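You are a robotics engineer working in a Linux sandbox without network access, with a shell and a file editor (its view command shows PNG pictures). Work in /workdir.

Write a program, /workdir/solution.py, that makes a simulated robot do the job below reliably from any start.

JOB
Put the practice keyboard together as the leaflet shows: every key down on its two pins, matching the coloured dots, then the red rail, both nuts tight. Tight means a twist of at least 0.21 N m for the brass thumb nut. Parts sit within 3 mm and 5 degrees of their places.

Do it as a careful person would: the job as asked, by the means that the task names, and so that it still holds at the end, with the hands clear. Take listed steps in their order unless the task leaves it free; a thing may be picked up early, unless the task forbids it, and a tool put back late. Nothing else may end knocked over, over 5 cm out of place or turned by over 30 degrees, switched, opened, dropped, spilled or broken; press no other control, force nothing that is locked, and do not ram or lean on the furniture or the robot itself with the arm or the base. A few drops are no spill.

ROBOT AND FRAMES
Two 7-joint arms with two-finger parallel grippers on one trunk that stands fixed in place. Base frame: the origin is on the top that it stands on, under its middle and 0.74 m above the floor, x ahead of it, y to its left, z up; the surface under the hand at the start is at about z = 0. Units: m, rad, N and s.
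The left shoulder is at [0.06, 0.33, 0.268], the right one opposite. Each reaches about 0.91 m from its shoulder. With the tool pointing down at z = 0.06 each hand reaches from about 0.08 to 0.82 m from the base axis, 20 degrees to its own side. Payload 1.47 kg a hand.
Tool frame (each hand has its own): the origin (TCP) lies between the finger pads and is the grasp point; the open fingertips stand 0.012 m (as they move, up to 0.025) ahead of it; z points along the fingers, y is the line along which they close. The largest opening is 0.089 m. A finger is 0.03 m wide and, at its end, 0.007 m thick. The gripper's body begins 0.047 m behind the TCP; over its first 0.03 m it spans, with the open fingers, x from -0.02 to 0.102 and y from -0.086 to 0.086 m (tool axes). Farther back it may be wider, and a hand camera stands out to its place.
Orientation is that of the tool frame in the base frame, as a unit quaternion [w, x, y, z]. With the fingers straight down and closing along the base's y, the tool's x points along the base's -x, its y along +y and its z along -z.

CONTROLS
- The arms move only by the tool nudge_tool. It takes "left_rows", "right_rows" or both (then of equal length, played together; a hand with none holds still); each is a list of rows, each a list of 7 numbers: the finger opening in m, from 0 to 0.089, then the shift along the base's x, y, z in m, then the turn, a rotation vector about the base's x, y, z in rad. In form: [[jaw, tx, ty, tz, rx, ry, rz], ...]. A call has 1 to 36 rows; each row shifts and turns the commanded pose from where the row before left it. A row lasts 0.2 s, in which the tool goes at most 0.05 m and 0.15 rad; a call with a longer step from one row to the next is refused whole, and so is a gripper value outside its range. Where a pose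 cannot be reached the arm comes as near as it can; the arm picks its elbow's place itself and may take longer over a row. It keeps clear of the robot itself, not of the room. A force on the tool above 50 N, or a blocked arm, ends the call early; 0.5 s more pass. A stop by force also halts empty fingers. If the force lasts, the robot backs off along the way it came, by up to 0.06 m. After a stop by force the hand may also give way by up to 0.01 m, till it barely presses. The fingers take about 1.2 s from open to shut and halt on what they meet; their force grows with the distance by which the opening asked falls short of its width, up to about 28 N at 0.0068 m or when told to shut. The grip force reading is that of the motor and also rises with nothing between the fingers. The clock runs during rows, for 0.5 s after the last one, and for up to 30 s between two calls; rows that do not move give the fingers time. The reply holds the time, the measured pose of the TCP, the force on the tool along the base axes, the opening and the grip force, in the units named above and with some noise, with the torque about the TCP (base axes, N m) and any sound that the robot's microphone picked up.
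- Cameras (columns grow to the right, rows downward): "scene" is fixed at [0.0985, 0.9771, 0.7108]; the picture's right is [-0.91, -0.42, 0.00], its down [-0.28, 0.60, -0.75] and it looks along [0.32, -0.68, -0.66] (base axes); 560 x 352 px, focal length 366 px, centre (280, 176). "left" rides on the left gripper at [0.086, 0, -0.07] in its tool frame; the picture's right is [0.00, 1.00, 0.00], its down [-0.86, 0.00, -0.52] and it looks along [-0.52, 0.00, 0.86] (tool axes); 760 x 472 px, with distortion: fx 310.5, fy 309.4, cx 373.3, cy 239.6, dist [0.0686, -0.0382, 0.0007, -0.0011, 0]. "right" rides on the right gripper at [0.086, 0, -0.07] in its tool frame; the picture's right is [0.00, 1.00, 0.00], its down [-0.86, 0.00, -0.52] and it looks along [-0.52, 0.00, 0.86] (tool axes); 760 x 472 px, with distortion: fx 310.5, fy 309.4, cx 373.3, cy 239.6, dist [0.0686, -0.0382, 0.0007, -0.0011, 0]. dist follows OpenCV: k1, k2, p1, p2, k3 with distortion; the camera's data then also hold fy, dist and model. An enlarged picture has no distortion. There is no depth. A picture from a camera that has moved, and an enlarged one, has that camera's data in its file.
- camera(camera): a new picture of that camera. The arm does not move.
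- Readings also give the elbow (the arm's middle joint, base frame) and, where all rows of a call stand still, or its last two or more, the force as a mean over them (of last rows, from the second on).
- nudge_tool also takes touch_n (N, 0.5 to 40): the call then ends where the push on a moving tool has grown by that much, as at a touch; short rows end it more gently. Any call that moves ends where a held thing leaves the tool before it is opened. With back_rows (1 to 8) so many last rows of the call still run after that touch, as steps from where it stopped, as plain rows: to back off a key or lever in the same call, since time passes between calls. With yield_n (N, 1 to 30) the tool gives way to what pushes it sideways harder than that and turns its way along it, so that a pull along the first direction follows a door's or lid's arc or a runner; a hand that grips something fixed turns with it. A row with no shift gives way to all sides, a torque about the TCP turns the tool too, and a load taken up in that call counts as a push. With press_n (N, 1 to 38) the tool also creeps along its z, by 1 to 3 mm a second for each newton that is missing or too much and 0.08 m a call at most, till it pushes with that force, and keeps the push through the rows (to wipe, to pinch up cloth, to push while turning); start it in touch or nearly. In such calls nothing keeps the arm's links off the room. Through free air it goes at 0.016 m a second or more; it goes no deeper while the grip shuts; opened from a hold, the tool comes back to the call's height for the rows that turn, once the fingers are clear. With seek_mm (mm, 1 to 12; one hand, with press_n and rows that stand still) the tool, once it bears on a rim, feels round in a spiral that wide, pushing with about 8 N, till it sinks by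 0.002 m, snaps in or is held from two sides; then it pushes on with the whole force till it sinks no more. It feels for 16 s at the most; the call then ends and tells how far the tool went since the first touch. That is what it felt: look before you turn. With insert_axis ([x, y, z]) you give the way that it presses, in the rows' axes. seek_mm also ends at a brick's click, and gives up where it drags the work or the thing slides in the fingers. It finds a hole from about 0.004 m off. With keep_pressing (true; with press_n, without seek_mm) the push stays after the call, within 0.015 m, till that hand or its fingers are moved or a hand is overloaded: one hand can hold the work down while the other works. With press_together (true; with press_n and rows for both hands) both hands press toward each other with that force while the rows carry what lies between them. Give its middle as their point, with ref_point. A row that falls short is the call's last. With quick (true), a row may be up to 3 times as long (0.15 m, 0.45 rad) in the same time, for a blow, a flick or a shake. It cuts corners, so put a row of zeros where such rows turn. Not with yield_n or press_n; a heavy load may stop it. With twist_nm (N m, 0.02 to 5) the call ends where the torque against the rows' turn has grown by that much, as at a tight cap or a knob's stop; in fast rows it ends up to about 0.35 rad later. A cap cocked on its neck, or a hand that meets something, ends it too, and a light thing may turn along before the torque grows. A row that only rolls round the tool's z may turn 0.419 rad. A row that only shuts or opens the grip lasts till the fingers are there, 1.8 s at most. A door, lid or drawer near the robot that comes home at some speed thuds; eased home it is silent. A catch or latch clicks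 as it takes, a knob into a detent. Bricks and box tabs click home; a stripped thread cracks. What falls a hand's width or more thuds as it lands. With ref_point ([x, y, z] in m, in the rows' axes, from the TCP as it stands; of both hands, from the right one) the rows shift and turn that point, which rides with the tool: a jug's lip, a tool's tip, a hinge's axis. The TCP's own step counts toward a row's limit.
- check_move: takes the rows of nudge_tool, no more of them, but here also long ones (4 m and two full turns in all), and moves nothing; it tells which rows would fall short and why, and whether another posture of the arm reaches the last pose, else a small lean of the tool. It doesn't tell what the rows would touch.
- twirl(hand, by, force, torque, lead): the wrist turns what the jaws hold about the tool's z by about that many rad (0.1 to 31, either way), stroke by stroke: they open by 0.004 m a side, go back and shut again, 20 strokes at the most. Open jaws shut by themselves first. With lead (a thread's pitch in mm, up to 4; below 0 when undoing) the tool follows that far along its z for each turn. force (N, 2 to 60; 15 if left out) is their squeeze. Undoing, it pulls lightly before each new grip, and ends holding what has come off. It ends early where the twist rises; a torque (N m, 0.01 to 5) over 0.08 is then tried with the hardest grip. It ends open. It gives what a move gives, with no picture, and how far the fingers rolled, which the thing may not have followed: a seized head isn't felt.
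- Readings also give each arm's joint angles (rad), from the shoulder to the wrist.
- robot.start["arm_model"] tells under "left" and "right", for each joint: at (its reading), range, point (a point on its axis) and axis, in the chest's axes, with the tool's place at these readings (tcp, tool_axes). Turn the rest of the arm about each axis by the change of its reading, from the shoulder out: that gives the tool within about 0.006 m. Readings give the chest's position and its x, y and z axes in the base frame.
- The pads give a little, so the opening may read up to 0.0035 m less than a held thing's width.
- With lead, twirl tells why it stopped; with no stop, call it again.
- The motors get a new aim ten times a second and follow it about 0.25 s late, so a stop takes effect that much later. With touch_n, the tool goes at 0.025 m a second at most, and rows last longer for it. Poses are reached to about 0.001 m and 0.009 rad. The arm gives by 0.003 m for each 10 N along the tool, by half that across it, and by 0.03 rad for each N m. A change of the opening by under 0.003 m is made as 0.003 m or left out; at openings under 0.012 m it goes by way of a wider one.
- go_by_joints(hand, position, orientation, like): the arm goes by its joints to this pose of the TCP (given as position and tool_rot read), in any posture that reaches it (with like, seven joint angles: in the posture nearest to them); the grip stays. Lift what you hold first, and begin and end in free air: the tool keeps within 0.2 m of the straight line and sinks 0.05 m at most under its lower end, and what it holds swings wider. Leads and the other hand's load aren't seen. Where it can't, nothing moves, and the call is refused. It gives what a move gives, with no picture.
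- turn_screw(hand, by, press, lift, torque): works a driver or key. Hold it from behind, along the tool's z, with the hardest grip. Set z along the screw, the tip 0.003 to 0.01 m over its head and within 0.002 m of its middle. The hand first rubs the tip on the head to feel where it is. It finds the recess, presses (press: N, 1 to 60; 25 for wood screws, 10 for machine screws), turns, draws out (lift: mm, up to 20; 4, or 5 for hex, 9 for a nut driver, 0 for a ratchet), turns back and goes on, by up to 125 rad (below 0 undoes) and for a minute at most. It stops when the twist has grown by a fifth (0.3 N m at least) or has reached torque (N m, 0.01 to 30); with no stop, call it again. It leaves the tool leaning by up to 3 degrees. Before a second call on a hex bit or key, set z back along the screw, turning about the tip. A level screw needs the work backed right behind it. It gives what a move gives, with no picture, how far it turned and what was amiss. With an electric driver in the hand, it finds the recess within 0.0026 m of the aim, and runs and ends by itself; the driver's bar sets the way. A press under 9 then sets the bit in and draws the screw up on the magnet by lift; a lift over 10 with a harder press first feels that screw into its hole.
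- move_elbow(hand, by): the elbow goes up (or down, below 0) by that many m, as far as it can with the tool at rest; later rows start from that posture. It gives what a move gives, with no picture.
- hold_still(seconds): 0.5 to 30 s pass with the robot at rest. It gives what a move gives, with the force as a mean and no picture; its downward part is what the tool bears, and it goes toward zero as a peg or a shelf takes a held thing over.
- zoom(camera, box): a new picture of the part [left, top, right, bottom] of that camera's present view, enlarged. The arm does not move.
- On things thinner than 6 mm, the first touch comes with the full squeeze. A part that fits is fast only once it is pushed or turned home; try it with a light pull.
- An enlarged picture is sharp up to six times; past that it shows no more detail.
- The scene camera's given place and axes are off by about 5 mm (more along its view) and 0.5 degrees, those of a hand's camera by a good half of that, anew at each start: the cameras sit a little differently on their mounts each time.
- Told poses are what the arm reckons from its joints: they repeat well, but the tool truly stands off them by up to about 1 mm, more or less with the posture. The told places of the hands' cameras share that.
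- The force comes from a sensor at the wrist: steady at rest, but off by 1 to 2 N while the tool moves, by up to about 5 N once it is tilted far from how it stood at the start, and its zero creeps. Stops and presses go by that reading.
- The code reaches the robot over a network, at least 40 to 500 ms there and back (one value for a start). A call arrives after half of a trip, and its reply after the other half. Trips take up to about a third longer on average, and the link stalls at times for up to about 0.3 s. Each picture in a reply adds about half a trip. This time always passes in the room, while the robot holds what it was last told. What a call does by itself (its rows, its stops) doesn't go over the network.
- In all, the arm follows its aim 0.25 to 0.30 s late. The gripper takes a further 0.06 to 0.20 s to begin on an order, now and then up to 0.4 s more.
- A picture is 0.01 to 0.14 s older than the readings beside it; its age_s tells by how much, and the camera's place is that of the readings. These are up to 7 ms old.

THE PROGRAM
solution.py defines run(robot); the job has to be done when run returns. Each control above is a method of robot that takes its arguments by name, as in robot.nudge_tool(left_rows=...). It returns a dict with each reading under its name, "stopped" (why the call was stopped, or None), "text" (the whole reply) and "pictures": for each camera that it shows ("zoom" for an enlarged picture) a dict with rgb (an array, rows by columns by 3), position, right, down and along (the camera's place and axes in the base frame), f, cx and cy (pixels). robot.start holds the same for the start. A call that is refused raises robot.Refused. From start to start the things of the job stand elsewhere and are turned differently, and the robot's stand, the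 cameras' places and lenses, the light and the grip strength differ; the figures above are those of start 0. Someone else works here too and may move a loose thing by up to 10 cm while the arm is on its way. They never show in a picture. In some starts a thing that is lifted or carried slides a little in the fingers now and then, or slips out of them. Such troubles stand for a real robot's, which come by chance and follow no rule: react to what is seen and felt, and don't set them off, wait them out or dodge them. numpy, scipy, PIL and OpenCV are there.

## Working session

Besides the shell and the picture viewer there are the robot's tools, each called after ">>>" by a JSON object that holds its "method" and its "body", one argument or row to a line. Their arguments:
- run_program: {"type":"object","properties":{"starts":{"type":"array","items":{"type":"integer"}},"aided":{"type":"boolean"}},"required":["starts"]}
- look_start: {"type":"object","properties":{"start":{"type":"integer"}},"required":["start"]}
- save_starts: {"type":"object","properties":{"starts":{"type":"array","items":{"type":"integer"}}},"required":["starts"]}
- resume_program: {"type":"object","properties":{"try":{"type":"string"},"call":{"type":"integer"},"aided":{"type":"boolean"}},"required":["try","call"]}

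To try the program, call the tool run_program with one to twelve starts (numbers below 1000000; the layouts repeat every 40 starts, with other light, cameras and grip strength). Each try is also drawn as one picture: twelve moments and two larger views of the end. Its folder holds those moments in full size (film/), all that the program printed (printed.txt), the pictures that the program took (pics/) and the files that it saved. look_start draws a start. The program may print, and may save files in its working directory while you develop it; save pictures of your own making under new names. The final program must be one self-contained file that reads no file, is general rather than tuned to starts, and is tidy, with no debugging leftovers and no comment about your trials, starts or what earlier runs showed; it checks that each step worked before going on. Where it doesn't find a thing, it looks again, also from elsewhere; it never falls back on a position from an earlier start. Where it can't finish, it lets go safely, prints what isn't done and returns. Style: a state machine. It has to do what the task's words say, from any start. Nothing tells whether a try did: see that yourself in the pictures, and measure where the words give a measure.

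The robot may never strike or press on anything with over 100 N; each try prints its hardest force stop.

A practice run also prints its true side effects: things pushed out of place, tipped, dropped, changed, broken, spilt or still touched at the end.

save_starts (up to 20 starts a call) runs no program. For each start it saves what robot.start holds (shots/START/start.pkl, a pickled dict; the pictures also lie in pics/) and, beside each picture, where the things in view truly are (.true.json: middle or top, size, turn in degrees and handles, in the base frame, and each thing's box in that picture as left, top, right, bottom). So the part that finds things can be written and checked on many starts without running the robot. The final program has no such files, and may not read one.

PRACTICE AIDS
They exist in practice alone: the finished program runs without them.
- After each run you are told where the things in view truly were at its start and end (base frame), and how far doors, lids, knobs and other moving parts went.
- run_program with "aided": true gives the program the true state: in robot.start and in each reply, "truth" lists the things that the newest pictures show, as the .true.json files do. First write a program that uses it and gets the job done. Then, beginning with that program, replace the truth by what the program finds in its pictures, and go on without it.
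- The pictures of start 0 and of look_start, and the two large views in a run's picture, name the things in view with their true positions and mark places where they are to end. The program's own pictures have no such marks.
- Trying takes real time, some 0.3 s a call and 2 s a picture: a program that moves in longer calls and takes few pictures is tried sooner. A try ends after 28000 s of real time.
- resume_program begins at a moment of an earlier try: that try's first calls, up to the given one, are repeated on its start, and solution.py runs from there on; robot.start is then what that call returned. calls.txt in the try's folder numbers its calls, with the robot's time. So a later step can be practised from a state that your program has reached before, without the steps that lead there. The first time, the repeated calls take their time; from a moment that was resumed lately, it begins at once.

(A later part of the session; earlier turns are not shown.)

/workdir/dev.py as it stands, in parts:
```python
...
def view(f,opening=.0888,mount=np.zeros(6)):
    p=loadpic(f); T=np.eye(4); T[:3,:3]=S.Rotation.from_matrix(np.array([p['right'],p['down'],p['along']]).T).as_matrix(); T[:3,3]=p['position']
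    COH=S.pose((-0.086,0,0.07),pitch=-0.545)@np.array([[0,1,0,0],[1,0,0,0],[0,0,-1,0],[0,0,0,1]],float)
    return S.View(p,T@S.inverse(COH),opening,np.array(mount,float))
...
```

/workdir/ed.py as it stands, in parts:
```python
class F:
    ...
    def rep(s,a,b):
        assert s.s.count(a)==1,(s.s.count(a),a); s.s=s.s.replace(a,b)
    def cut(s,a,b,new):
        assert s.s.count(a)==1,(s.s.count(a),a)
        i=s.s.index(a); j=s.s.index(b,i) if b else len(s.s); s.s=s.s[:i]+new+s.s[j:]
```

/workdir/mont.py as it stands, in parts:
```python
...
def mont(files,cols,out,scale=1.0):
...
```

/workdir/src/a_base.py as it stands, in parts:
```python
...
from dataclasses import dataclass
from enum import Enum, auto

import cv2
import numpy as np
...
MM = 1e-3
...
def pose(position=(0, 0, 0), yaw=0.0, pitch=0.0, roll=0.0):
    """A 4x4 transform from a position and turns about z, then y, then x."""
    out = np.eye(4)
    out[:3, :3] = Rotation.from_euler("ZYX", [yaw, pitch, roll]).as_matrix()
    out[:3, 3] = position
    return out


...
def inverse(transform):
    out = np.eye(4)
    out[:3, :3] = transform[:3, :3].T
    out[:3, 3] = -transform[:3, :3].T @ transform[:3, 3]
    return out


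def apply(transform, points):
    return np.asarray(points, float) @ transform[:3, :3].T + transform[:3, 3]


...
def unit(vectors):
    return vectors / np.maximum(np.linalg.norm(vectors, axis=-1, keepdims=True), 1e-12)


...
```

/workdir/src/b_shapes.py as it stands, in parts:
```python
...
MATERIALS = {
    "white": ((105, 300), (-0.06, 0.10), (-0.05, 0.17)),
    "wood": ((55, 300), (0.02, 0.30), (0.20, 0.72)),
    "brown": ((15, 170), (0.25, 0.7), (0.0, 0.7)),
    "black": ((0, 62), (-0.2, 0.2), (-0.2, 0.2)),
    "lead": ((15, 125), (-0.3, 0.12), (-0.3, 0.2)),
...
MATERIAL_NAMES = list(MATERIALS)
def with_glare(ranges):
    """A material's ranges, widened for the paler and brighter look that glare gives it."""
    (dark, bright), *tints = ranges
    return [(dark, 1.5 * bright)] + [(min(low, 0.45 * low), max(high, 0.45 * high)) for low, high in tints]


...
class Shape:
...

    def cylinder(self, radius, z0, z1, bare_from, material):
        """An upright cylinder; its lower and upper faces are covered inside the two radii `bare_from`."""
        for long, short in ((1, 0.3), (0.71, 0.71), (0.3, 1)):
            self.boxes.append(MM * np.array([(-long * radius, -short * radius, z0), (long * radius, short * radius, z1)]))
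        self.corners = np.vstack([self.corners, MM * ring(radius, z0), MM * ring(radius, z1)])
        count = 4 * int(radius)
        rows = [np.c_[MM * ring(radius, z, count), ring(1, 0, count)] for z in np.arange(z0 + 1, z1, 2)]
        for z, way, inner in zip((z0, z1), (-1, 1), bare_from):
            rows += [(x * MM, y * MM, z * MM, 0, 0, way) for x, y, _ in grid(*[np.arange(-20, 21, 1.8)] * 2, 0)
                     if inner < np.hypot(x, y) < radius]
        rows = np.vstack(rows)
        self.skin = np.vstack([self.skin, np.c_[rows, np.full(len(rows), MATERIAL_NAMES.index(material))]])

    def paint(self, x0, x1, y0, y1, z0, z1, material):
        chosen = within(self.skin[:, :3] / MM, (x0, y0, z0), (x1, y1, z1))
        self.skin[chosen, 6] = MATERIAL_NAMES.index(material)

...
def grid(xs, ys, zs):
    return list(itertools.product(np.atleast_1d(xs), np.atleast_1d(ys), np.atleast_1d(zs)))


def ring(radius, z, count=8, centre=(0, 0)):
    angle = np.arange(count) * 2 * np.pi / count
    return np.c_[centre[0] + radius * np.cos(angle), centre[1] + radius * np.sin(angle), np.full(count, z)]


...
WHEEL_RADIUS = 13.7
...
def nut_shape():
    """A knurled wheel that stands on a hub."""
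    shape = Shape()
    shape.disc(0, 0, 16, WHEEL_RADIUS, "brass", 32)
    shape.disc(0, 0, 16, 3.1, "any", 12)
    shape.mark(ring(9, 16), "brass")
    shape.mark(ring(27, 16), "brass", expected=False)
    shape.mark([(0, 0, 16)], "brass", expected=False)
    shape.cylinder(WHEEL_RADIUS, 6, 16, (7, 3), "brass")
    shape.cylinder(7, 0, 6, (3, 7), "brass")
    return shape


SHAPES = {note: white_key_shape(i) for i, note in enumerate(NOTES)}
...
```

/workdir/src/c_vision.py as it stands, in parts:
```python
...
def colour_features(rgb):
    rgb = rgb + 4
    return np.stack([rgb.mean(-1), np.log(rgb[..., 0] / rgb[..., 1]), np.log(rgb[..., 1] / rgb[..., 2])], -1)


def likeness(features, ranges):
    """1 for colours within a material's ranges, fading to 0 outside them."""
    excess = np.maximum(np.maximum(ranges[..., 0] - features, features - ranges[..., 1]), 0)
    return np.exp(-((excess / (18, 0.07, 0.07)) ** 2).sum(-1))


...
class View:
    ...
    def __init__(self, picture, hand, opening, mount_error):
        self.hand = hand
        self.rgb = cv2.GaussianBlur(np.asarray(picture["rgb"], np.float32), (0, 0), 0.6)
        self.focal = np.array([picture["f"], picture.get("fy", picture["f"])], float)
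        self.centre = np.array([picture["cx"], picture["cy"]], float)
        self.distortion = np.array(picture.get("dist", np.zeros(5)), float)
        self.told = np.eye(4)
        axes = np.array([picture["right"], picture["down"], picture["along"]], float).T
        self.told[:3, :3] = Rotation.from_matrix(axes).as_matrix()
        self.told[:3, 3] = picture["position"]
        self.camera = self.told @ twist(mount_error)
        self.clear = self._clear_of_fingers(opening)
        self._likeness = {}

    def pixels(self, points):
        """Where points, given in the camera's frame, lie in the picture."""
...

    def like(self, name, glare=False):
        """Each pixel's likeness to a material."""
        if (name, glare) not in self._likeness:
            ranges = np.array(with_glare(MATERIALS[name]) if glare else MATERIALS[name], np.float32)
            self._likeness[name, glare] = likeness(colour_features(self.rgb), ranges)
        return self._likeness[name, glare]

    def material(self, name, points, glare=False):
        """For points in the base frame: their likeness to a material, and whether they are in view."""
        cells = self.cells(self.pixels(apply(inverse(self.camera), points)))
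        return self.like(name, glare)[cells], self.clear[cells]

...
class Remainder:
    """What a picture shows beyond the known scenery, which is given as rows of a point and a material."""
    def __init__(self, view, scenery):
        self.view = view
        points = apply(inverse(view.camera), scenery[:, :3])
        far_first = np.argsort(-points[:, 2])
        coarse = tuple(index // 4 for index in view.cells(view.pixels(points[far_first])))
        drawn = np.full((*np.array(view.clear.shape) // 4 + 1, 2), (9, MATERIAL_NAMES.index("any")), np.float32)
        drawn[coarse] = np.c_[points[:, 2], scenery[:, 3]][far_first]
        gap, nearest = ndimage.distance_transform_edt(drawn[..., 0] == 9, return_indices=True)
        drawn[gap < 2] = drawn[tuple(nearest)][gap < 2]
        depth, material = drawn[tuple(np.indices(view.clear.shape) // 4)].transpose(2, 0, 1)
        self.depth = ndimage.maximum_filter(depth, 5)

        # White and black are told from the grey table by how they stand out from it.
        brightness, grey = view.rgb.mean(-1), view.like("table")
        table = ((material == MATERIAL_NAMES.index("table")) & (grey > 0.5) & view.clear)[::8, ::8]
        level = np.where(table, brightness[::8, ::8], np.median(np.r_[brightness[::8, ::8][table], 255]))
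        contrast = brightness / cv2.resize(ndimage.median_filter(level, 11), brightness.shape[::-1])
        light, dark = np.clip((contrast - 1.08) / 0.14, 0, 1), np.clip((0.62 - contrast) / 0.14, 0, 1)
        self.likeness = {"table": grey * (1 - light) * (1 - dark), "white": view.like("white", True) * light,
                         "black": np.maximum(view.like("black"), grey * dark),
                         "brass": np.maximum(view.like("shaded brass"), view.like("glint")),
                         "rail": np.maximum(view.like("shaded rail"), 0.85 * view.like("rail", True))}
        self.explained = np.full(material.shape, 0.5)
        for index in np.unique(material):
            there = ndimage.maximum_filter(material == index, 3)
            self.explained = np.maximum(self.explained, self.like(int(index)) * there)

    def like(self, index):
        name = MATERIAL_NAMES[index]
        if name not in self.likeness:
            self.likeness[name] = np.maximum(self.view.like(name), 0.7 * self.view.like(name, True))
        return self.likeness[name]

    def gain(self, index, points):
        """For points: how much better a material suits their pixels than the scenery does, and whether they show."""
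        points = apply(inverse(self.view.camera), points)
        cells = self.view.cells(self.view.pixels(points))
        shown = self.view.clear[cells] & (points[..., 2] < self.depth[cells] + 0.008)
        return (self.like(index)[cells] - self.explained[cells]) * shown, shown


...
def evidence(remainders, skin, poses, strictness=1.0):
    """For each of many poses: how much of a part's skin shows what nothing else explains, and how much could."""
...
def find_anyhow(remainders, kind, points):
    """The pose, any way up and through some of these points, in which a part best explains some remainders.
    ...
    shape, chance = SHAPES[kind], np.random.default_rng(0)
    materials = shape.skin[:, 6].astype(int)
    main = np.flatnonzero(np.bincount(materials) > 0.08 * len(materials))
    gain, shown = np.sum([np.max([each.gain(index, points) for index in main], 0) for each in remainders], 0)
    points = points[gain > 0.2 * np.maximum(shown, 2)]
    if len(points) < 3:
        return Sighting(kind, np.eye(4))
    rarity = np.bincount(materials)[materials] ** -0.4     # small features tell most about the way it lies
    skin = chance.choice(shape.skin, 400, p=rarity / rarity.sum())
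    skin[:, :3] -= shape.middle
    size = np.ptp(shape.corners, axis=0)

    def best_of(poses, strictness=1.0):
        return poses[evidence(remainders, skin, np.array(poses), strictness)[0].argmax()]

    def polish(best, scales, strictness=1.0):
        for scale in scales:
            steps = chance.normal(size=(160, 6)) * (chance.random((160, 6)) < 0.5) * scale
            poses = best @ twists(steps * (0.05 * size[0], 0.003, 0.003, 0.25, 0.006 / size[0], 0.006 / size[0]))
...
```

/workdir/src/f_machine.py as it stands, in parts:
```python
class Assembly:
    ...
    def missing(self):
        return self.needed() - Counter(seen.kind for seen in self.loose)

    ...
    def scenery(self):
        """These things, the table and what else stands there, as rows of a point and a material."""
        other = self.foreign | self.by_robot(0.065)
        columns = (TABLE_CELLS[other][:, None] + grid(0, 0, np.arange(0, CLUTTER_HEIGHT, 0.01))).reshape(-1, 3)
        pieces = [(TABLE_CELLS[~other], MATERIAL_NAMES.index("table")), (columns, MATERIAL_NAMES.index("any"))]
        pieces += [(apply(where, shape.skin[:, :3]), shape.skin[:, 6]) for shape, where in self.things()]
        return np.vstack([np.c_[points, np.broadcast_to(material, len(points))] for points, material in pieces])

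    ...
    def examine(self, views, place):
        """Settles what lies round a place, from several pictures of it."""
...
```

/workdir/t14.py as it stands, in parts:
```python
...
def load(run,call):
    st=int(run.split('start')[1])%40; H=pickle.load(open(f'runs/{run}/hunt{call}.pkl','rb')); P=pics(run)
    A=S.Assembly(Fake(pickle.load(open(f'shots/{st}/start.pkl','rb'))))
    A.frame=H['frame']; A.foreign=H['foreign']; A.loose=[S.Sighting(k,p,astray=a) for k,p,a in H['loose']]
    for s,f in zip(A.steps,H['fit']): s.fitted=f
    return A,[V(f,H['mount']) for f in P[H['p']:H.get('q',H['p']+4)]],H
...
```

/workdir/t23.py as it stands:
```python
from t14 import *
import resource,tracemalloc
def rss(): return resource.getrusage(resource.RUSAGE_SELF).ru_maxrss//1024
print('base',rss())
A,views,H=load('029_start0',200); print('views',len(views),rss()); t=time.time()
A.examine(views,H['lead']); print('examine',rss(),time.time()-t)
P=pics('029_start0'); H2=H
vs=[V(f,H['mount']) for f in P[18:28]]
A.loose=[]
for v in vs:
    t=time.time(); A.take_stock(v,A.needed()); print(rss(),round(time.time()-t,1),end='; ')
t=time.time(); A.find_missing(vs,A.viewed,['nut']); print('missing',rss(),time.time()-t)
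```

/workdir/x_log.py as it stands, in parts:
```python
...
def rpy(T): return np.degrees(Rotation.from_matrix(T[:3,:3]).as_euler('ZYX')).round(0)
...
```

View /workdir/v/a.png

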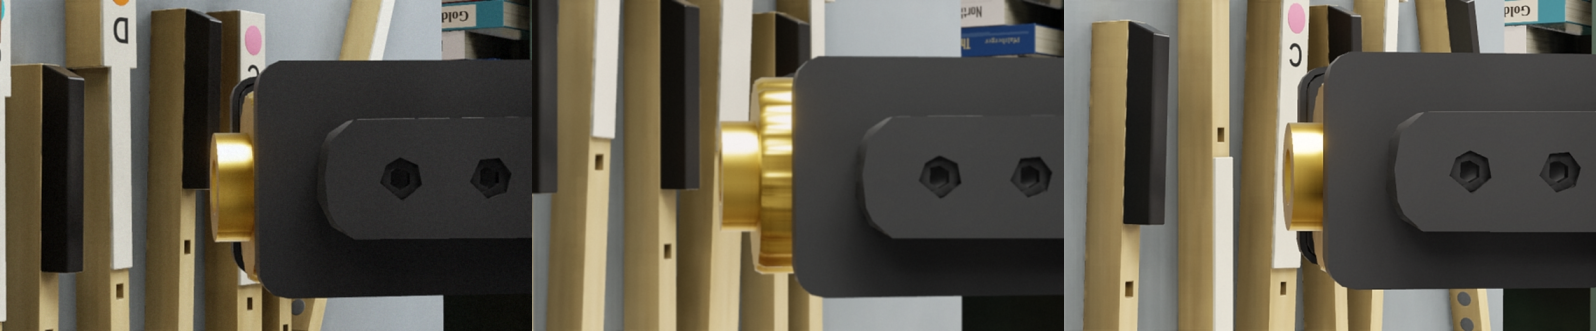

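```bash
cd /workdir && for s in 1 3 5 9 17; do echo == $s; grep -E "anyhow|truth nut|DROP|plan nut|^ +! .*(left the|force on the tool above|blocked)|REFUSED|survey" runs/029_start$s/log.txt | sed -E 's/cost ([0-9.]+) open.* left ([0-9]+)/c\1 left \2/; s/ +/ /g' | awk '/anyhow/{a=$0;next} /truth/{print a,$0;next} {print}' | cut -c1-130 | head -34; done
```

```text
== 1
survey call 36 t 50.2 white key C right elbow z 0.5551 [ 1.6 0.1 -0.6 2.2 -0.1 0.5 0.4]
 plan nut left c1.69 left 0 [ 68. 172. 31.] [157. -30. 0.] SHIFT
 p37 anyhow nut [ 60. 175. 15.] az 136 tilt 133 0.86 690  ? truth nut [0.057, 0.177, 0.008] 43.0 0
 p37 anyhow nut [ 60. 175. 15.] az 136 tilt 133 0.86 690  ? truth nut [0.119, 0.18, 0.008] 52.0 0
 plan nut left c7.18 left 133 [ 65. 171. 34.] [-44. 45. -0.] SHIFT
 p41 anyhow nut [0. 0. 8.] az 0 tilt 0 0.00 0  ? truth nut [0.028, 0.226, 0.008] 43.0 0
survey call 111 t 235.3 thumb nut 1 right elbow z 0.555 [ 1.3 0.1 0.3 1.8 -0.2 1.3 1.8]
 plan nut left c4.98 left 0 [ 23. 218. 31.] [ 45. -30. 0.] SHIFT
 plan nut left c4.93 left 0 [ 23. 218. 31.] [ 45. -30. 0.] SHIFT
 ! 169 nudge_tool stopped in row 4 (left hand): the held thing left the tool [] [0.02 0.22 0.17]
 p56 anyhow nut [0. 0. 8.] az 0 tilt 0 0.00 0  ? truth nut [0.014, 0.177, 0.008] -79.0 180
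survey call 185 t 345.5 thumb nut 1 right elbow z 0.48 [ 1.5 0.6 0.8 1.2 -0.4 1.5 -1. ]
 p74 anyhow nut [ 450. -545. 15.] az 144 tilt 111 0.20 88  ? truth nut [0.014, 0.177, 0.008] -79.0 180
 p74 anyhow nut [ 450. -545. 15.] az 144 tilt 111 0.20 88  ? truth nut [0.119, 0.18, 0.008] 52.0 0
 plan nut right c4.48 left 81 [ 455. -548. 35.] [144. 0. 0.] SHIFT
 p82 anyhow nut [ 448. -543. 15.] az 119 tilt 115 0.15 80  ? truth nut [0.014, 0.177, 0.008] -79.0 180
 plan nut right c5.03 left 100 [ 450. -546. 35.] [119. -15. 0.] SHIFT
 p90 anyhow nut [ 448. -541. 13.] az -99 tilt 67 0.28 143  ? truth nut [0.014, 0.177, 0.008] -79.0 180
 plan nut right c1.77 left 0 [ 446. -554. 33.] [ 81. -30. 0.] SHIFT
 p98 anyhow nut [ 448. -543. 13.] az -120 tilt 68 0.15 85  ? truth nut [0.014, 0.177, 0.008] -79.0 180
 plan nut right c2.09 left 0 [ 440. -558. 29.] [-120. 45. 0.] SHIFT
 p106 anyhow nut [ 447. -541. 13.] az -105 tilt 68 0.31 157  ? truth nut [0.014, 0.177, 0.008] -79.0 180
 p106 anyhow nut [ 447. -541. 13.] az -105 tilt 68 0.31 157  ? truth nut [0.119, 0.18, 0.008] 52.0 0
 plan nut right c2.12 left 0 [ 443. -559. 29.] [-105. 45. 0.] SHIFT
 p114 anyhow nut [ 447. -541. 10.] az -156 tilt 170 0.38 244  ? truth nut [0.014, 0.177, 0.008] -79.0 180
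 plan nut right c5.25 left 101 [ 447. -544. 31.] [ 90. -30. 0.] SHIFT
 p122 anyhow nut [ 446. -545. 13.] az -119 tilt 70 0.14 72  ? truth nut [0.014, 0.177, 0.008] -79.0 180
survey call 370 t 832.8 thumb nut 1 right elbow z 0.563 [-0.4 -0. -0.2 2.3 -0.1 1. 2.2]
 p136 anyhow nut [ 381. -522. 14.] az 36 tilt 78 0.46 28  ? truth nut [0.014, 0.177, 0.008] -79.0 180
 plan nut right c0.73 left 0 [120. 178. 30.] [68. 0. -0.] 
 plan nut right c0.73 left 0 [120. 179. 30.] [67. -0. -0.] 
 ! REFUSED nudge_tool row 29 steps farther than a row can; nothing moved
 ! REFUSED nudge_tool row 22 steps farther than a row can; nothing moved
 ! DROP 430 0 [ 300. -140. 80.]
== 3
survey call 38 t 56.0 white key C right elbow z 0.565 [ 1.4 -0.2 -0.5 2.4 -0.4 0.5 0.6]
 plan nut left c2.96 left 0 [ 62. 217. 31.] [112. -30. 0.] SHIFT
 plan nut left c2.93 left 0 [ 63. 217. 31.] [112. -30. 0.] SHIFT
 plan nut left c0.58 left 0 [ 310. -170. 30.] [55. 0. 0.] 
 plan nut left c0.59 left 0 [ 310. -171. 30.] [45. -0. -0.] 
 ! DROP 92 0 [ 200. -170. 130.]
 plan nut right c5.50 left 105 [ 179. -138. 31.] [ -0. -30. 0.] SHIFT
 p50 anyhow nut [ 211. -156. 12.] az 122 tilt 160 0.86 676  ? truth nut [0.209, -0.156, 0.008] -55.0 0
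 plan nut right c5.02 left 100 [ 210. -155. 31.] [-58. -15. 0.] SHIFT
== 5
survey call 41 t 64.6 white key C right elbow z 0.4579 [ 2. -0.9 -1.3 2.4 -1.2 1. 0.7]
 plan nut left c1.39 left 0 [120. 178. 32.] [ 90. -15. 0.] SHIFT
 plan nut left c1.39 left 0 [124. 179. 32.] [135. -15. 0.] SHIFT
 plan nut right c0.38 left 0 [240. -30. 30.] [-35. 0. 0.] 
 plan nut right c0.37 left 0 [240. -32. 30.] [-45. -0. 0.] 
 ! DROP 115 0.8 [240. -29. 90.]
 p40 anyhow nut [259. -51. 13.] az -146 tilt 150 0.78 623  ? truth nut [0.257, -0.052, 0.008] -145.0 0
 plan nut right c4.26 left 75 [251. -57. 31.] [ 34. -30. 0.] SHIFT
 p48 anyhow nut [175. -64. 14.] az 176 tilt 142 0.78 628  ? truth nut [0.172, -0.064, 0.008] -151.0 0
 plan nut right c5.88 left 112 [173. -64. 33.] [176. 0. 0.] SHIFT
 p56 anyhow nut [192. 72. 14.] az -156 tilt 144 0.75 598  ? truth nut [0.191, 0.072, 0.008] -53.0 0
 plan nut left c4.76 left 99 [190. 71. 33.] [24. 0. 0.] SHIFT
 p64 anyhow nut [241. -32. 14.] az 134 tilt 150 0.77 625  ? truth nut [0.239, -0.031, 0.008] -31.0 0
 plan nut left c4.33 left 76 [234. -25. 31.] [-46. -30. 0.] SHIFT
 p72 anyhow nut [231. -27. 12.] az -38 tilt 158 0.78 610  ? truth nut [0.231, -0.028, 0.008] -4.0 0
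 plan nut right c4.86 left 98 [236. -31. 30.] [142. -15. 0.] SHIFT
 p80 anyhow nut [246. -29. 14.] az -174 tilt 149 0.79 631  ? truth nut [0.243, -0.029, 0.008] -128.0 0
 plan nut right c4.53 left 89 [239. -30. 31.] [ 6. -15. 0.] SHIFT
 p88 anyhow nut [234. -29. 12.] az -6 tilt 158 0.77 606  ? truth nut [0.234, -0.03, 0.008] -125.0 0
 plan nut right c4.72 left 83 [241. -29. 31.] [174. -30. 0.] SHIFT
 p96 anyhow nut [254. -30. 15.] az -63 tilt 119 0.46 295  ? truth nut [0.25, -0.033, 0.013] 89.0 90
 plan nut right c3.35 left 45 [258. -38. 35.] [117. -30. 0.] SHIFT
 p104 anyhow nut [252. -30. 14.] az -96 tilt 102 0.36 196  ? truth nut [0.25, -0.03, 0.013] 2.0 90
 plan nut right c2.51 left 27 [250. -43. 32.] [ 84. -30. 0.] SHIFT
 p112 anyhow nut [258. -28. 14.] az -129 tilt 148 0.80 625  ? truth nut [0.256, -0.029, 0.008] -155.0 0
 plan nut right c4.21 left 73 [252. -36. 31.] [ 51. -30. 0.] SHIFT
 ! 450 nudge_tool stopped in row 4 (right hand): the arm was blocked (arm near the robot's body) [] [ 0.24 -0.05 0.07]
 p120 anyhow nut [258. -29. 14.] az 169 tilt 145 0.77 613  ? truth nut [0.256, -0.029, 0.008] -155.0 0
 plan nut right c4.39 left 85 [251. -28. 32.] [-11. -15. 0.] SHIFT
 p128 anyhow nut [236. -31. 12.] az -21 tilt 158 0.78 615  ? truth nut [0.235, -0.032, 0.008] -179.0 0
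 plan nut right c4.90 left 99 [242. -33. 30.] [159. -15. 0.] SHIFT
 p136 anyhow nut [241. -30. 13.] az -148 tilt 150 0.77 614  ? truth nut [0.238, -0.03, 0.008] 49.0 0
 plan nut right c4.30 left 76 [233. -35. 31.] [ 32. -30. 0.] SHIFT
 p144 anyhow nut [252. -29. 15.] az -36 tilt 107 0.51 288  ? truth nut [0.25, -0.031, 0.013] 90.0 90
== 9
survey call 36 t 50.8 white key C right elbow z 0.5489 [ 2.2 0.2 -1.3 2.2 0.2 0.5 0.1]
 plan nut left c1.49 left 0 [166. 250. 31.] [135. -15. 0.] SHIFT
 plan nut left c1.49 left 0 [166. 249. 31.] [135. -15. 0.] SHIFT
 plan nut left c0.52 left 0 [ 220. -140. 30.] [46. 0. 0.] 
 plan nut left c0.52 left 0 [ 219. -140. 30.] [45. -0. 0.] 
 ! DROP 101 0 [ 209. -120. 129.]
 p41 anyhow nut [ 210. -119. 13.] az 153 tilt 152 0.79 618  ? truth nut [0.211, -0.12, 0.008] 60.0 0
 plan nut right c4.57 left 92 [ 204. -116. 31.] [-27. -15. 0.] SHIFT
 p49 anyhow nut [ 210. -172. 12.] az -54 tilt 158 0.82 641  ? truth nut [0.212, -0.173, 0.008] -180.0 0
 plan nut right c4.63 left 83 [ 214. -177. 31.] [126. -30. 0.] SHIFT
 p57 anyhow nut [ 210. -158. 15.] az 89 tilt 101 0.49 252  ? truth nut [0.211, -0.158, 0.013] -178.0 90
 plan nut right c2.50 left 27 [ 210. -144. 33.] [-91. -30. 0.] SHIFT
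 p65 anyhow nut [ 210. -148. 13.] az -138 tilt 149 0.83 649  ? truth nut [0.21, -0.15, 0.008] -34.0 0
 plan nut left c4.72 left 90 [ 205. -153. 31.] [ 42. -15. 0.] SHIFT
 p73 anyhow nut [ 211. -175. 13.] az 130 tilt 154 0.82 637  ? truth nut [0.211, -0.175, 0.008] 19.0 0
 plan nut right c4.49 left 80 [ 207. -170. 31.] [-50. -30. 0.] SHIFT
 p81 anyhow nut [ 206. -173. 14.] az -139 tilt 142 0.82 647  ? truth nut [0.206, -0.175, 0.008] 176.0 0
 plan nut left c4.68 left 83 [ 207. -172. 35.] [ 41. -15. 0.] SHIFT
 p89 anyhow nut [ 209. -179. 14.] az -144 tilt 146 0.80 631  ? truth nut [0.209, -0.181, 0.008] -93.0 0
 plan nut left c4.84 left 86 [ 210. -178. 34.] [ 36. -15. 0.] SHIFT
 ! REFUSED go_by_joints it found no way there; nothing moved
survey call 360 t 901.9 thumb nut 1 left elbow z 0.537 [ 0.4 -0.6 -0.1 2.2 -0. 1.6 -0.2]
 plan nut left c0.56 left 0 [ 210. -182. 30.] [45. -0. -0.] 
 plan nut left c0.56 left 0 [ 211. -184. 30.] [45. -0. -0.] 
 ! DROP 393 0.5 [ 210. -120. 69.]
 p109 anyhow nut [ 201. -134. 14.] az 129 tilt 145 0.79 634  ? truth nut [0.201, -0.133, 0.008] -12.0 0
 plan nut right c4.31 left 85 [ 196. -128. 32.] [-51. -15. 0.] SHIFT
 p117 anyhow nut [ 209. -173. 12.] az -38 tilt 159 0.81 633  ? truth nut [0.211, -0.174, 0.008] 127.0 0
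 plan nut right c4.88 left 100 [ 214. -177. 30.] [142. -15. 0.] SHIFT
 ! 460 nudge_tool stopped in row 7 (right hand): the held thing left the tool ['heard: thud'] [ 0.21 -0.16 0.16]
 plan nut right c5.27 left 110 [ 237. -205. 31.] [135. -30. 0.] SHIFT
 p133 anyhow nut [ 214. -152. 14.] az -92 tilt 90 0.53 289  ? truth nut [0.215, -0.154, 0.013] -179.0 90
 plan nut left c2.43 left 16 [ 214. -166. 32.] [ 88. -30. 0.] SHIFT
 p141 anyhow nut [ 210. -158. 14.] az -145 tilt 147 0.82 630  ? truth nut [0.21, -0.16, 0.008] 111.0 0
== 17
survey call 40 t 74.2 white key C right elbow z 0.538 [-2.2 0.6 2.5 2.7 -0.4 0.5 -0. ]
 plan nut left c1.68 left 0 [ 166. -283. 32.] [-158. -15. 0.] SHIFT
 plan nut left c1.68 left 0 [ 166. -284. 32.] [-158. -15. 0.] SHIFT
 plan nut right c0.52 left 0 [210. 60. 30.] [-46. 0. 0.] 
 plan nut right c0.52 left 0 [210. 62. 30.] [-45. -0. 0.] 
 ! DROP 108 0.8 [180. 110. 90.]
 p39 anyhow nut [128. 122. 13.] az -176 tilt 149 0.81 649  ? truth nut [0.099, -0.21, 0.008] -63.0 0
 plan nut left c6.92 left 134 [141. 122. 29.] [-176. -15. 0.] SHIFT
 p47 anyhow nut [211. 83. 9.] az -162 tilt 176 0.86 705  ? truth nut [0.099, -0.21, 0.008] -63.0 0
 plan nut left c5.30 left 108 [212. 86. 31.] [-113. -30. 0.] SHIFT
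 p55 anyhow nut [207. -54. 14.] az 145 tilt 96 0.71 390  ? truth nut [0.099, -0.21, 0.008] -63.0 0
 plan nut right c3.11 left 51 [205. -52. 35.] [-35. 0. 0.] SHIFT
 p63 anyhow nut [ 268. -600. 12.] az -86 tilt 157 0.88 686  ? truth nut [0.099, -0.21, 0.008] -63.0 0
 plan nut right c5.01 left 98 [ 268. -600. 32.] [ 94. -15. 0.] SHIFT
 p71 anyhow nut [ 295. -601. 13.] az 144 tilt 152 0.85 692  ? truth nut [0.099, -0.21, 0.008] -63.0 0
 plan nut right c4.64 left 93 [ 290. -597. 31.] [-36. -15. 0.] SHIFT
 p79 anyhow nut [ 177. -591. 13.] az 167 tilt 151 0.86 690  ? truth nut [0.099, -0.21, 0.008] -63.0 0
 plan nut right c4.34 left 77 [ 168. -589. 31.] [-13. -30. 0.] SHIFT
 p87 anyhow nut [ 298. -596. 13.] az 3 tilt 154 0.87 676  ? truth nut [0.099, -0.21, 0.008] -63.0 0
 plan nut right c4.63 left 79 [ 305. -596. 32.] [-177. -30. 0.] SHIFT
 p95 anyhow nut [ 299. -603. 14.] az 168 tilt 149 0.87 701  ? truth nut [0.099, -0.21, 0.008] -63.0 0
 plan nut right c4.27 left 75 [ 289. -601. 31.] [-12. -30. 0.] SHIFT
 p103 anyhow nut [ 298. -604. 14.] az 135 tilt 150 0.87 699  ? truth nut [0.099, -0.21, 0.008] -63.0 0
 plan nut right c4.71 left 90 [ 289. -595. 30.] [-45. -15. 0.] SHIFT
 p111 anyhow nut [ 157. -583. 13.] az 144 tilt 150 0.85 689  ? truth nut [0.099, -0.21, 0.008] -63.0 0
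 plan nut right c4.51 left 90 [ 151. -579. 31.] [-36. -15. 0.] SHIFT
 p119 anyhow nut [ 175. -591. 13.] az 5 tilt 149 0.87 677  ? truth nut [0.099, -0.21, 0.008] -63.0 0
 plan nut right c4.28 left 75 [ 184. -590. 31.] [-175. -30. 0.] SHIFT
 p127 anyhow nut [ 300. -591. 13.] az 158 tilt 150 0.87 687  ? truth nut [0.099, -0.21, 0.008] -63.0 0
 plan nut right c4.31 left 76 [ 291. -587. 31.] [-22. -30. 0.] SHIFT
 p135 anyhow nut [ 300. -594. 12.] az -90 tilt 156 0.88 676  ? truth nut [0.099, -0.21, 0.008] -63.0 0
 plan nut right c11.73 left 97 [ 300. -600. 30.] [ 90. -15. 0.] SHIFT
 p143 anyhow nut [ 299. -596. 13.] az 79 tilt 151 0.85 686  ? truth nut [0.099, -0.21, 0.008] -63.0 0
 plan nut right c11.16 left 77 [ 300. -587. 31.] [-101. -30. 0.] SHIFT
```

```bash
cd /workdir && cat ed.py && cat > e1.py <<'EOF'
from ed import F
with F('src/a_base.py') as f:
    f.rep("from enum import Enum, auto\n","from enum import Enum, auto\nfrom functools import lru_cache\n")
with F('src/c_vision.py') as f:
    f.rep("        self._likeness = {}\n","")
    f.cut("    def like(self, name, glare=False):","    def material(",'''    @lru_cache(maxsize=16)
    def like(self, name, glare=False):
        """Each pixel's likeness to a material."""
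        ranges = np.array(with_glare(MATERIALS[name]) if glare else MATERIALS[name], np.float32)
        return likeness(colour_features(self.rgb), ranges)

''')
    f.rep("(excess / (18, 0.07, 0.07)) ** 2","(excess / np.float32((18, 0.07, 0.07))) ** 2")
    f.rep('''        self.explained = np.full(material.shape, 0.5)
        for index in np.unique(material):
            there = ndimage.maximum_filter(material == index, 3)
            self.explained = np.maximum(self.explained, self.like(int(index)) * there)

    def like(self, index):
        name = MATERIAL_NAMES[index]
        if name not in self.likeness:
            self.likeness[name] = np.maximum(self.view.like(name), 0.7 * self.view.like(name, True))
        return self.likeness[name]
''','''        self.explained = np.full(material.shape, 0.5, np.float32)
        for index in np.unique(material):
            there = ndimage.maximum_filter(material == index, 3)
            self.explained = np.maximum(self.explained, self.like(MATERIAL_NAMES[int(index)]) * there)
        self.gains = {}

    def like(self, name):
        if name in self.likeness:
            return self.likeness[name]
        return np.maximum(self.view.like(name), 0.7 * self.view.like(name, True))
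''')
    f.rep('''        return (self.like(index)[cells] - self.explained[cells]) * shown, shown
''','''        if index not in self.gains:
            self.gains[index] = (self.like(MATERIAL_NAMES[index]) - self.explained).astype(np.float16)
        return self.gains[index][cells].astype(float) * shown, shown
''')
    f.rep('''    skin = chance.choice(shape.skin, 400, p=rarity / rarity.sum())
''','''    skin = chance.permutation(shape.skin[np.searchsorted(np.cumsum(rarity), np.arange(0.5, 400) / 400 * rarity.sum())])
''')
with F('src/b_shapes.py') as f:
    f.cut("    def cylinder(","    def paint(",'''    def lathe(self, profile, material):
        """A round body, from the (radius, z) corners of its outline, from the bottom up."""
        for (r0, z0), (r1, z1) in zip(profile, profile[1:]):
            length = np.hypot(r1 - r0, z1 - z0)
            shares = np.arange(0.5, round(length / 2)) / round(length / 2)
            for radius, z in zip(r0 + shares * (r1 - r0), z0 + shares * (z1 - z0)):
                count = int(radius * length / len(shares) * 1.25)
                rows = [MM * ring(radius, z, count), ring(z1 - z0, r0 - r1, count) / length]
                self.skin = np.vstack([self.skin, np.c_[np.hstack(rows), np.full(count, MATERIAL_NAMES.index(material))]])
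            self.corners = np.vstack([self.corners, MM * ring(r1, z1)])

''')
    f.rep('''    shape.cylinder(WHEEL_RADIUS, 6, 16, (7, 3), "brass")
    shape.cylinder(7, 0, 6, (3, 7), "brass")
''','''    shape.lathe([(3, 0), (7, 0), (WHEEL_RADIUS, 6.5), (WHEEL_RADIUS, 16), (3, 16)], "brass")
    shape.boxes = [MM * np.array([(-x, -y, 6), (x, y, 16)]) for x, y in ((13, 4), (9.7, 9.7), (4, 13))]
''')
EOF
python3 e1.py && python3 t23.py && cat > t24.py <<'EOF'
from t14 import *
import sys,os
a0=S.find_anyhow; OUT=[]
def fa(r,k,p):
    s=a0(r,k,p); OUT.append(s); return s
S.find_anyhow=fa
for arg in sys.argv[1:]:
    run,calls=arg.split(':')
    for call in calls.split(','):
        A,views,H=load(run,int(call)); OUT.clear(); t=time.time()
        tr=[t for t in H['truth'] or [] if 'nut' in t['name']]
        A.examine(views,H['lead'])
        print(run[4:],call,len(views),' ; '.join(f"{(s.middle*1e3).round(0)} tilt {np.degrees(np.arccos(np.clip(s.pose[2,2],-1,1))):.0f} {s.colour:.2f} {s.count:.0f}" for s in OUT),'miss',dict(A.missing()),'astray',[s.kind for s in A.loose if s.astray],'TRUE',[(t['centre'],t['tilt']) for t in tr][:1],f'{time.time()-t:.0f}s',flush=True)
EOF
ls runs/029_start*/hunt*pkl | sed 's/runs.029_//; s/.hunt/:/; s/.pkl//' | tr '\n' ' '
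```

```text
class F:
    def __init__(s,p): s.p='/workdir/'+p; s.s=open(s.p).read()
    def __enter__(s): return s
    def __exit__(s,t,*a):
        if t is None: open(s.p,'w').write(s.s)
    def rep(s,a,b):
        assert s.s.count(a)==1,(s.s.count(a),a); s.s=s.s.replace(a,b)
    def cut(s,a,b,new):
        assert s.s.count(a)==1,(s.s.count(a),a)
        i=s.s.index(a); j=s.s.index(b,i) if b else len(s.s); s.s=s.s[:i]+new+s.s[j:]
base 101
views 8 149
examine 363 14.593776941299438
508 1.6; 508 1.3; 509 2.0; 534 1.9; 534 1.4; 534 1.4; 534 1.5; 534 1.6; 534 1.1; 534 0.9; missing 534 11.125107288360596
start0:107 start0:138 start0:169 start0:200 start0:228 start1:172 start1:207 start1:234 start1:258 start1:281 start1:304 start1:330 start1:353 start1:393 start1:434 start1:468 start1:502 start1:536 start1:572 start1:612 start1:646 start1:680 start1:69 start1:721 start1:757 start1:793 start1:829 start1:868 start1:903 start1:99 start17:112 start17:143 start17:177 start17:210 start17:241 start17:278 start17:312 start17:349 start17:379 start17:410 start17:447 start17:481 start17:518 start17:548 start3:127 start3:168 start3:96 start5:119 start5:150 start5:186 start5:222 start5:253 start5:284 start5:318 start5:352 start5:387 start5:421 start5:453 start5:487 start5:521 start5:555 start9:105 start9:137 start9:173 start9:209 start9:249 start9:281 start9:319 start9:351 start9:397 start9:428 start9:463 start9:497 start9:536 start9:575 start9:608 start9:648 start9:680 start9:715 start9:749 start9:783 start9:819 start9:853 
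```

```bash
cd /workdir && (python3 t24.py 029_start0:107,138,169 029_start5:119,352,387,555 029_start9:105,173,463,497 > v/o1.txt &  python3 t24.py 029_start1:69,99,172,207,434,468,502 029_start17:112,143,177,210 029_start3:96 > v/o2.txt; wait); cat v/o1.txt v/o2.txt
```

```text
start0 107 8 [ 360. -220.   10.] tilt 32 0.79 349 miss {} astray ['nut'] TRUE [([0.358, -0.221, 0.008], 0)] 16s
start0 138 8 [ 356. -228.   14.] tilt 90 0.48 167 miss {} astray ['nut'] TRUE [([0.355, -0.228, 0.013], 90)] 14s
start0 169 8 [ 361. -218.   10.] tilt 29 0.79 351 miss {} astray ['nut'] TRUE [([0.36, -0.219, 0.008], 0)] 13s
start5 119 8 [257. -50.  12.] tilt 58 0.74 299 miss {} astray ['nut'] TRUE [([0.257, -0.052, 0.008], 0)] 13s
start5 352 8 [251. -33.  14.] tilt 87 0.38 140 miss {} astray ['nut'] TRUE [([0.25, -0.033, 0.013], 90)] 14s
start5 387 8 [251. -29.  14.] tilt 93 0.23 81 miss {} astray ['nut'] TRUE [([0.25, -0.03, 0.013], 90)] 14s
start5 555 8 [251. -31.  13.] tilt 84 0.39 140 miss {} astray ['nut'] TRUE [([0.25, -0.031, 0.013], 90)] 13s
start9 105 8 [ 207. -118.   11.] tilt 45 0.73 314 miss {} astray ['nut'] TRUE [([0.211, -0.12, 0.008], 0)] 10s
start9 173 8 [ 209. -158.   14.] tilt 93 0.36 128 miss {} astray ['nut'] TRUE [([0.211, -0.158, 0.013], 90)] 12s
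start9 463 8 [ 235. -204.    9.] tilt 173 0.68 308 miss {} astray ['nut'] TRUE [] 13s
start9 497 8 [ 214. -153.   14.] tilt 96 0.40 143 miss {} astray ['nut'] TRUE [([0.215, -0.154, 0.013], 90)] 11s
start1 69 8 [ 58. 177.   9.] tilt 12 0.81 373 miss {} astray [] TRUE [([0.057, 0.177, 0.008], 0)] 13s
start1 99 4 [0. 0. 8.] tilt 0 0.00 0 miss {'nut': 1} astray [] TRUE [([0.028, 0.226, 0.008], 0)] 3s
start1 172 4 [0. 0. 8.] tilt 0 0.00 0 miss {'nut': 1} astray [] TRUE [([0.014, 0.177, 0.008], 180)] 3s
start1 207 8 [ 450. -542.   14.] tilt 90 0.07 18 miss {'nut': 1} astray [] TRUE [([0.014, 0.177, 0.008], 180)] 10s
start1 434 8 [ 302. -142.   11.] tilt 40 0.82 353 miss {} astray ['nut'] TRUE [([0.014, 0.177, 0.008], 180)] 13s
start1 468 8 [ 312. -141.   14.] tilt 93 0.62 225 miss {} astray ['nut'] TRUE [([0.014, 0.177, 0.008], 180)] 14s
start1 502 8 [ 303. -140.   13.] tilt 149 0.82 358 miss {} astray ['nut'] TRUE [([0.014, 0.177, 0.008], 180)] 15s
start17 112 8 [125. 122.  12.] tilt 61 0.77 329 miss {} astray ['nut'] TRUE [([0.099, -0.21, 0.008], 0)] 13s
start17 143 8 [211.  83.   8.] tilt 178 0.78 357 miss {} astray ['nut'] TRUE [([0.099, -0.21, 0.008], 0)] 13s
start17 177 8 [207. -54.  14.] tilt 90 0.62 217 miss {} astray ['nut'] TRUE [([0.099, -0.21, 0.008], 0)] 12s
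start17 210 8 [ 268. -602.   10.] tilt 29 0.85 379 miss {} astray ['nut'] TRUE [([0.099, -0.21, 0.008], 0)] 13s
start3 96 8 [ 182. -138.    8.] tilt 180 0.72 330 miss {} astray ['nut'] TRUE [] 14s
```

```bash
cd /workdir && cat > t25.py <<'EOF'
from t14 import *
import sys
ims=[]
for arg in sys.argv[1:]:
    run,call=arg.split(':'); A,views,H=load(run,int(call)); c=[s for s in H['found'] if s[0]=='nut']; c=min(c,key=lambda s:np.linalg.norm(s[1][:2,3]-H['lead'][:2])); mid=S.apply(c[1],(0,0,.008))
    sc=A.scenery(); r1=[];r2=[]
    for v in views:
        R=S.Remainder(v,sc); u=v.pixels(S.apply(S.inverse(v.camera),mid)).astype(int); sl=np.s_[u[1]-28:u[1]+28,u[0]-28:u[0]+28]
        g=(R.like('brass')-R.explained)[sl]
        r1.append(cv2.resize(np.clip(v.rgb[sl],0,255).astype(np.uint8)[...,::-1],None,fx=3.5,fy=3.5,interpolation=cv2.INTER_CUBIC))
        r2.append(cv2.resize((np.stack([np.clip(-g,0,1),np.clip(2*g,0,1),np.clip(2*g,0,1)],-1)*255).astype(np.uint8),None,fx=3.5,fy=3.5,interpolation=cv2.INTER_NEAREST))
    ims+=r1+r2
mont(ims,8,'v/a.png')
EOF
python3 t25.py 029_start0:107 029_start9:463 029_start5:352
```

```text
(no output)
```

View /workdir/v/a.png

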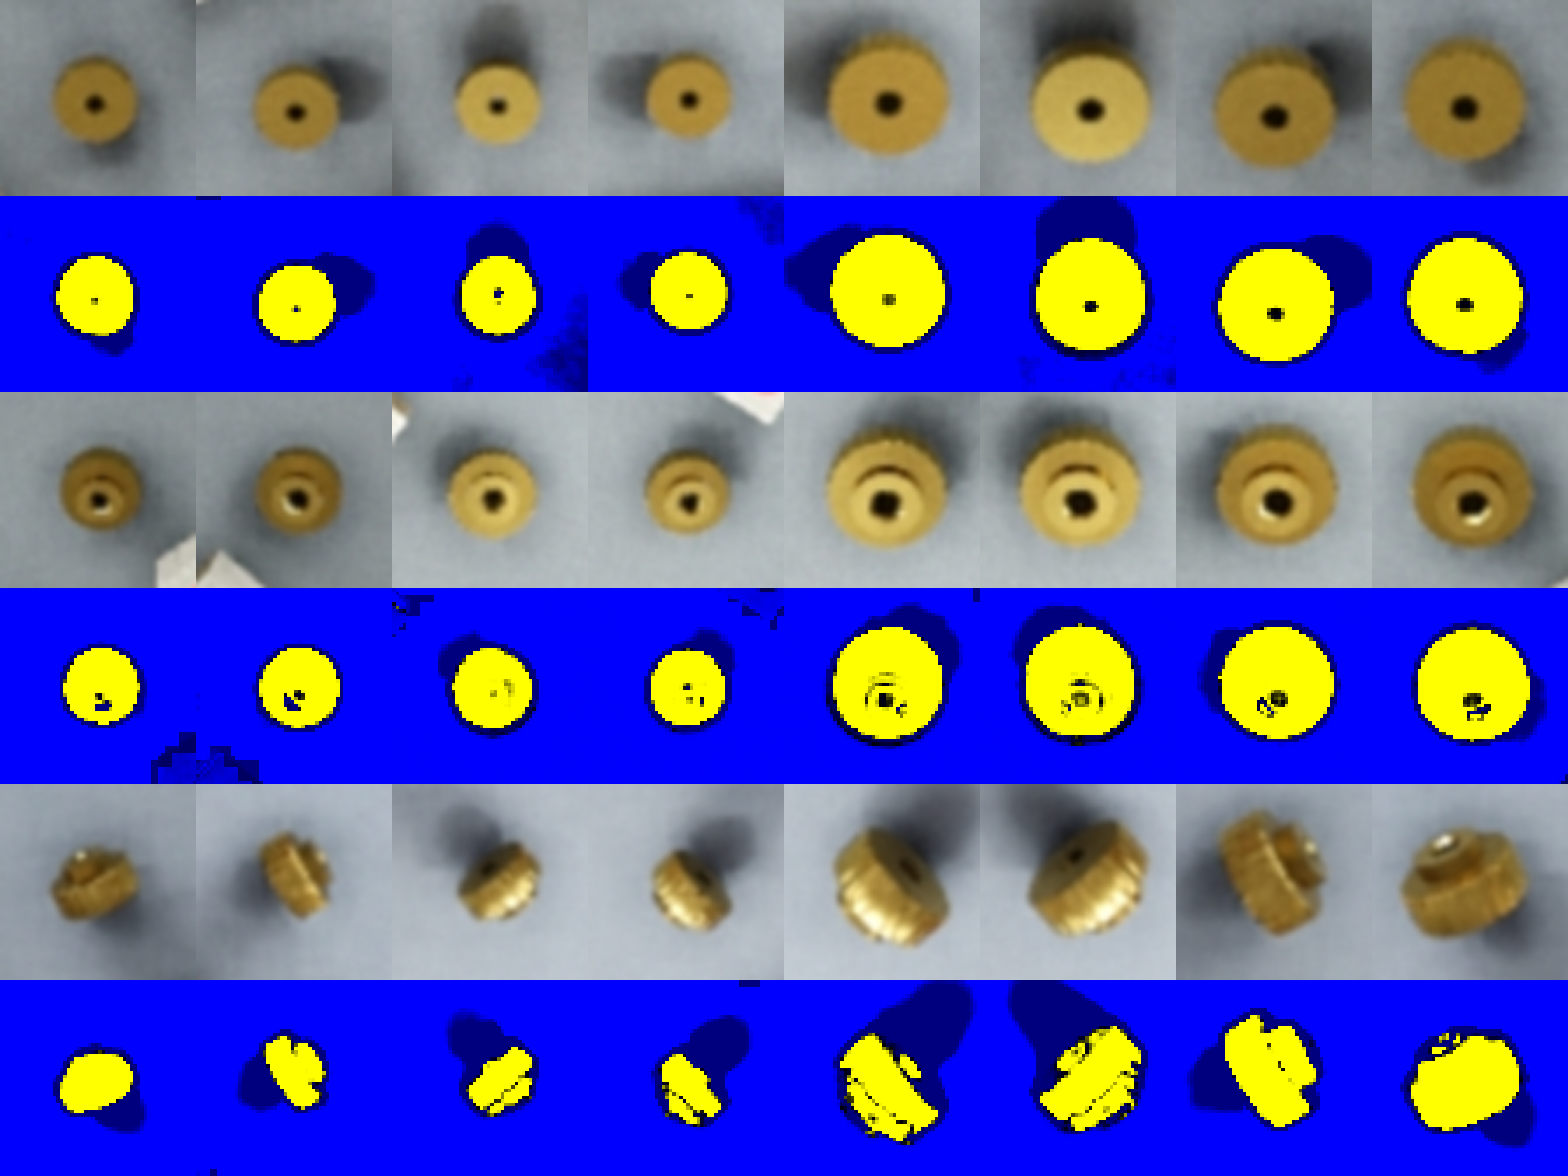

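```bash
cd /workdir && cat > t26.py <<'EOF'
from t14 import *
A,views,H=load('029_start0',107); sc=A.scenery(); R=[S.Remainder(v,sc) for v in views]
sk=S.SHAPES['nut'].skin.copy(); print(len(sk),S.SHAPES['nut'].middle, sk[:,3:6].sum(0))
s=S.find_anyhow(R,'nut',np.array(S.grid(np.arange(.33,.39,.005),np.arange(-.25,-.19,.005),(.008,.016))))
print(s.middle,rpy(s.pose),S.evidence(R,sk,s.pose[None]))
P=np.array([S.pose((x,y,0)) for x,y,_ in S.grid(np.arange(.355,.364,.0005),np.arange(-.225,-.216,.0005),0)])
g,p=S.evidence(R,sk,P); print(P[g.argmax()][:3,3],g.max(),p[g.argmax()])
for r in R: print(S.evidence([r],sk,np.array([s.pose,P[g.argmax()]])), S.unit(r.view.camera[:3,3]-s.middle))
EOF
python3 t26.py
```

```text
413 [0.    0.    0.008] [-1.57651669e-14  5.80091530e-15 -1.41083866e+00]
[ 0.36009316 -0.22097681  0.00999085] [-98.1  27.1   0. ] (array([334.42482493]), array([441.62738479]))
[ 0.36  -0.222  0.   ] 325.73094601219645 466.30061616231416
(array([41.37876085, 40.83501293]), array([56.27602238, 58.58682489])) [-0.30829623  0.20152592  0.92969927]
(array([39.77756322, 37.28803436]), array([53.81129658, 58.56351545])) [0.15927639 0.32765411 0.93127537]
(array([33.45850031, 34.05155342]), array([58.37789615, 58.54677257])) [ 0.34321672 -0.12172016  0.93133586]
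(array([38.08071288, 36.6788903 ]), array([55.54416774, 58.54632906])) [-0.07976939 -0.35443192  0.93167315]
(array([50.61882637, 43.75056188]), array([54.42290146, 58.02937392])) [-0.09314245 -0.43402512  0.89607292]
(array([40.47938205, 39.9399258 ]), array([57.33502433, 58.00399145])) [ 0.42183034 -0.14809539  0.89449814]
(array([44.58557749, 45.86929823]), array([51.49890577, 57.99912474])) [0.20210257 0.39245594 0.89729198]
(array([46.04550177, 47.31766909]), array([54.36117738, 58.02469108])) [-0.36589439  0.24602561  0.89754816]
```

```bash
cd /workdir && cat > e1.py <<'EOF'
from ed import F
with F('src/c_vision.py') as f:
    f.rep("    skin[:, :3] -= shape.middle\n","    skin[:, :3] -= shape.middle + 0.8 * MM * skin[:, 3:6]\n")
    f.rep("        self.gains = {}\n","        self.likeness, self.gains = {name: like.astype(np.float16) for name, like in self.likeness.items()}, {}\n")
EOF
python3 e1.py; (python3 t24.py 029_start0:107,138,169 029_start5:119,352,387 029_start9:105,173,463 > v/o1.txt &  python3 t24.py 029_start1:69,434,468,502 029_start17:112,143,177,210 029_start3:96 > v/o2.txt; wait); cat v/o1.txt v/o2.txt | cut -c1-150
```

```text
start0 107 8 [ 361. -222.    8.] tilt 4 0.85 401 miss {} astray [] TRUE [([0.358, -0.221, 0.008], 0)] 16s
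start0 138 8 [ 356. -229.   13.] tilt 92 0.65 226 miss {} astray ['nut'] TRUE [([0.355, -0.228, 0.013], 90)] 16s
start0 169 8 [ 361. -219.    8.] tilt 6 0.86 403 miss {} astray [] TRUE [([0.36, -0.219, 0.008], 0)] 15s
start5 119 8 [258. -54.  13.] tilt 147 0.83 367 miss {} astray ['nut'] TRUE [([0.257, -0.052, 0.008], 0)] 12s
start5 352 8 [251. -33.  13.] tilt 95 0.58 213 miss {} astray ['nut'] TRUE [([0.25, -0.033, 0.013], 90)] 13s
start5 387 8 [251. -29.  13.] tilt 95 0.39 142 miss {} astray ['nut'] TRUE [([0.25, -0.03, 0.013], 90)] 14s
start9 105 8 [ 210. -121.   14.] tilt 140 0.83 367 miss {} astray ['nut'] TRUE [([0.211, -0.12, 0.008], 0)] 12s
start9 173 8 [ 209. -158.   13.] tilt 93 0.55 194 miss {} astray ['nut'] TRUE [([0.211, -0.158, 0.013], 90)] 12s
start9 463 8 [ 235. -203.    8.] tilt 174 0.85 390 miss {} astray ['nut'] TRUE [] 11s
start1 69 8 [ 59. 179.  11.] tilt 56 0.93 405 miss {} astray ['nut'] TRUE [([0.057, 0.177, 0.008], 0)] 13s
start1 434 8 [ 302. -140.   12.] tilt 151 0.92 411 miss {} astray ['nut'] TRUE [([0.014, 0.177, 0.008], 180)] 15s
start1 468 8 [ 312. -141.   13.] tilt 95 0.78 285 miss {} astray ['nut'] TRUE [([0.014, 0.177, 0.008], 180)] 15s
start1 502 8 [ 302. -142.    7.] tilt 0 0.89 417 miss {} astray [] TRUE [([0.014, 0.177, 0.008], 180)] 14s
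start17 112 8 [125. 122.  11.] tilt 56 0.80 354 miss {} astray ['nut'] TRUE [([0.099, -0.21, 0.008], 0)] 14s
start17 143 8 [212.  83.   9.] tilt 171 0.93 425 miss {} astray ['nut'] TRUE [([0.099, -0.21, 0.008], 0)] 14s
start17 177 8 [208. -54.  13.] tilt 90 0.77 271 miss {} astray ['nut'] TRUE [([0.099, -0.21, 0.008], 0)] 14s
start17 210 8 [ 268. -600.    8.] tilt 8 0.93 435 miss {} astray [] TRUE [([0.099, -0.21, 0.008], 0)] 13s
start3 96 8 [ 181. -138.    8.] tilt 178 0.91 420 miss {} astray ['nut'] TRUE [] 13s
```

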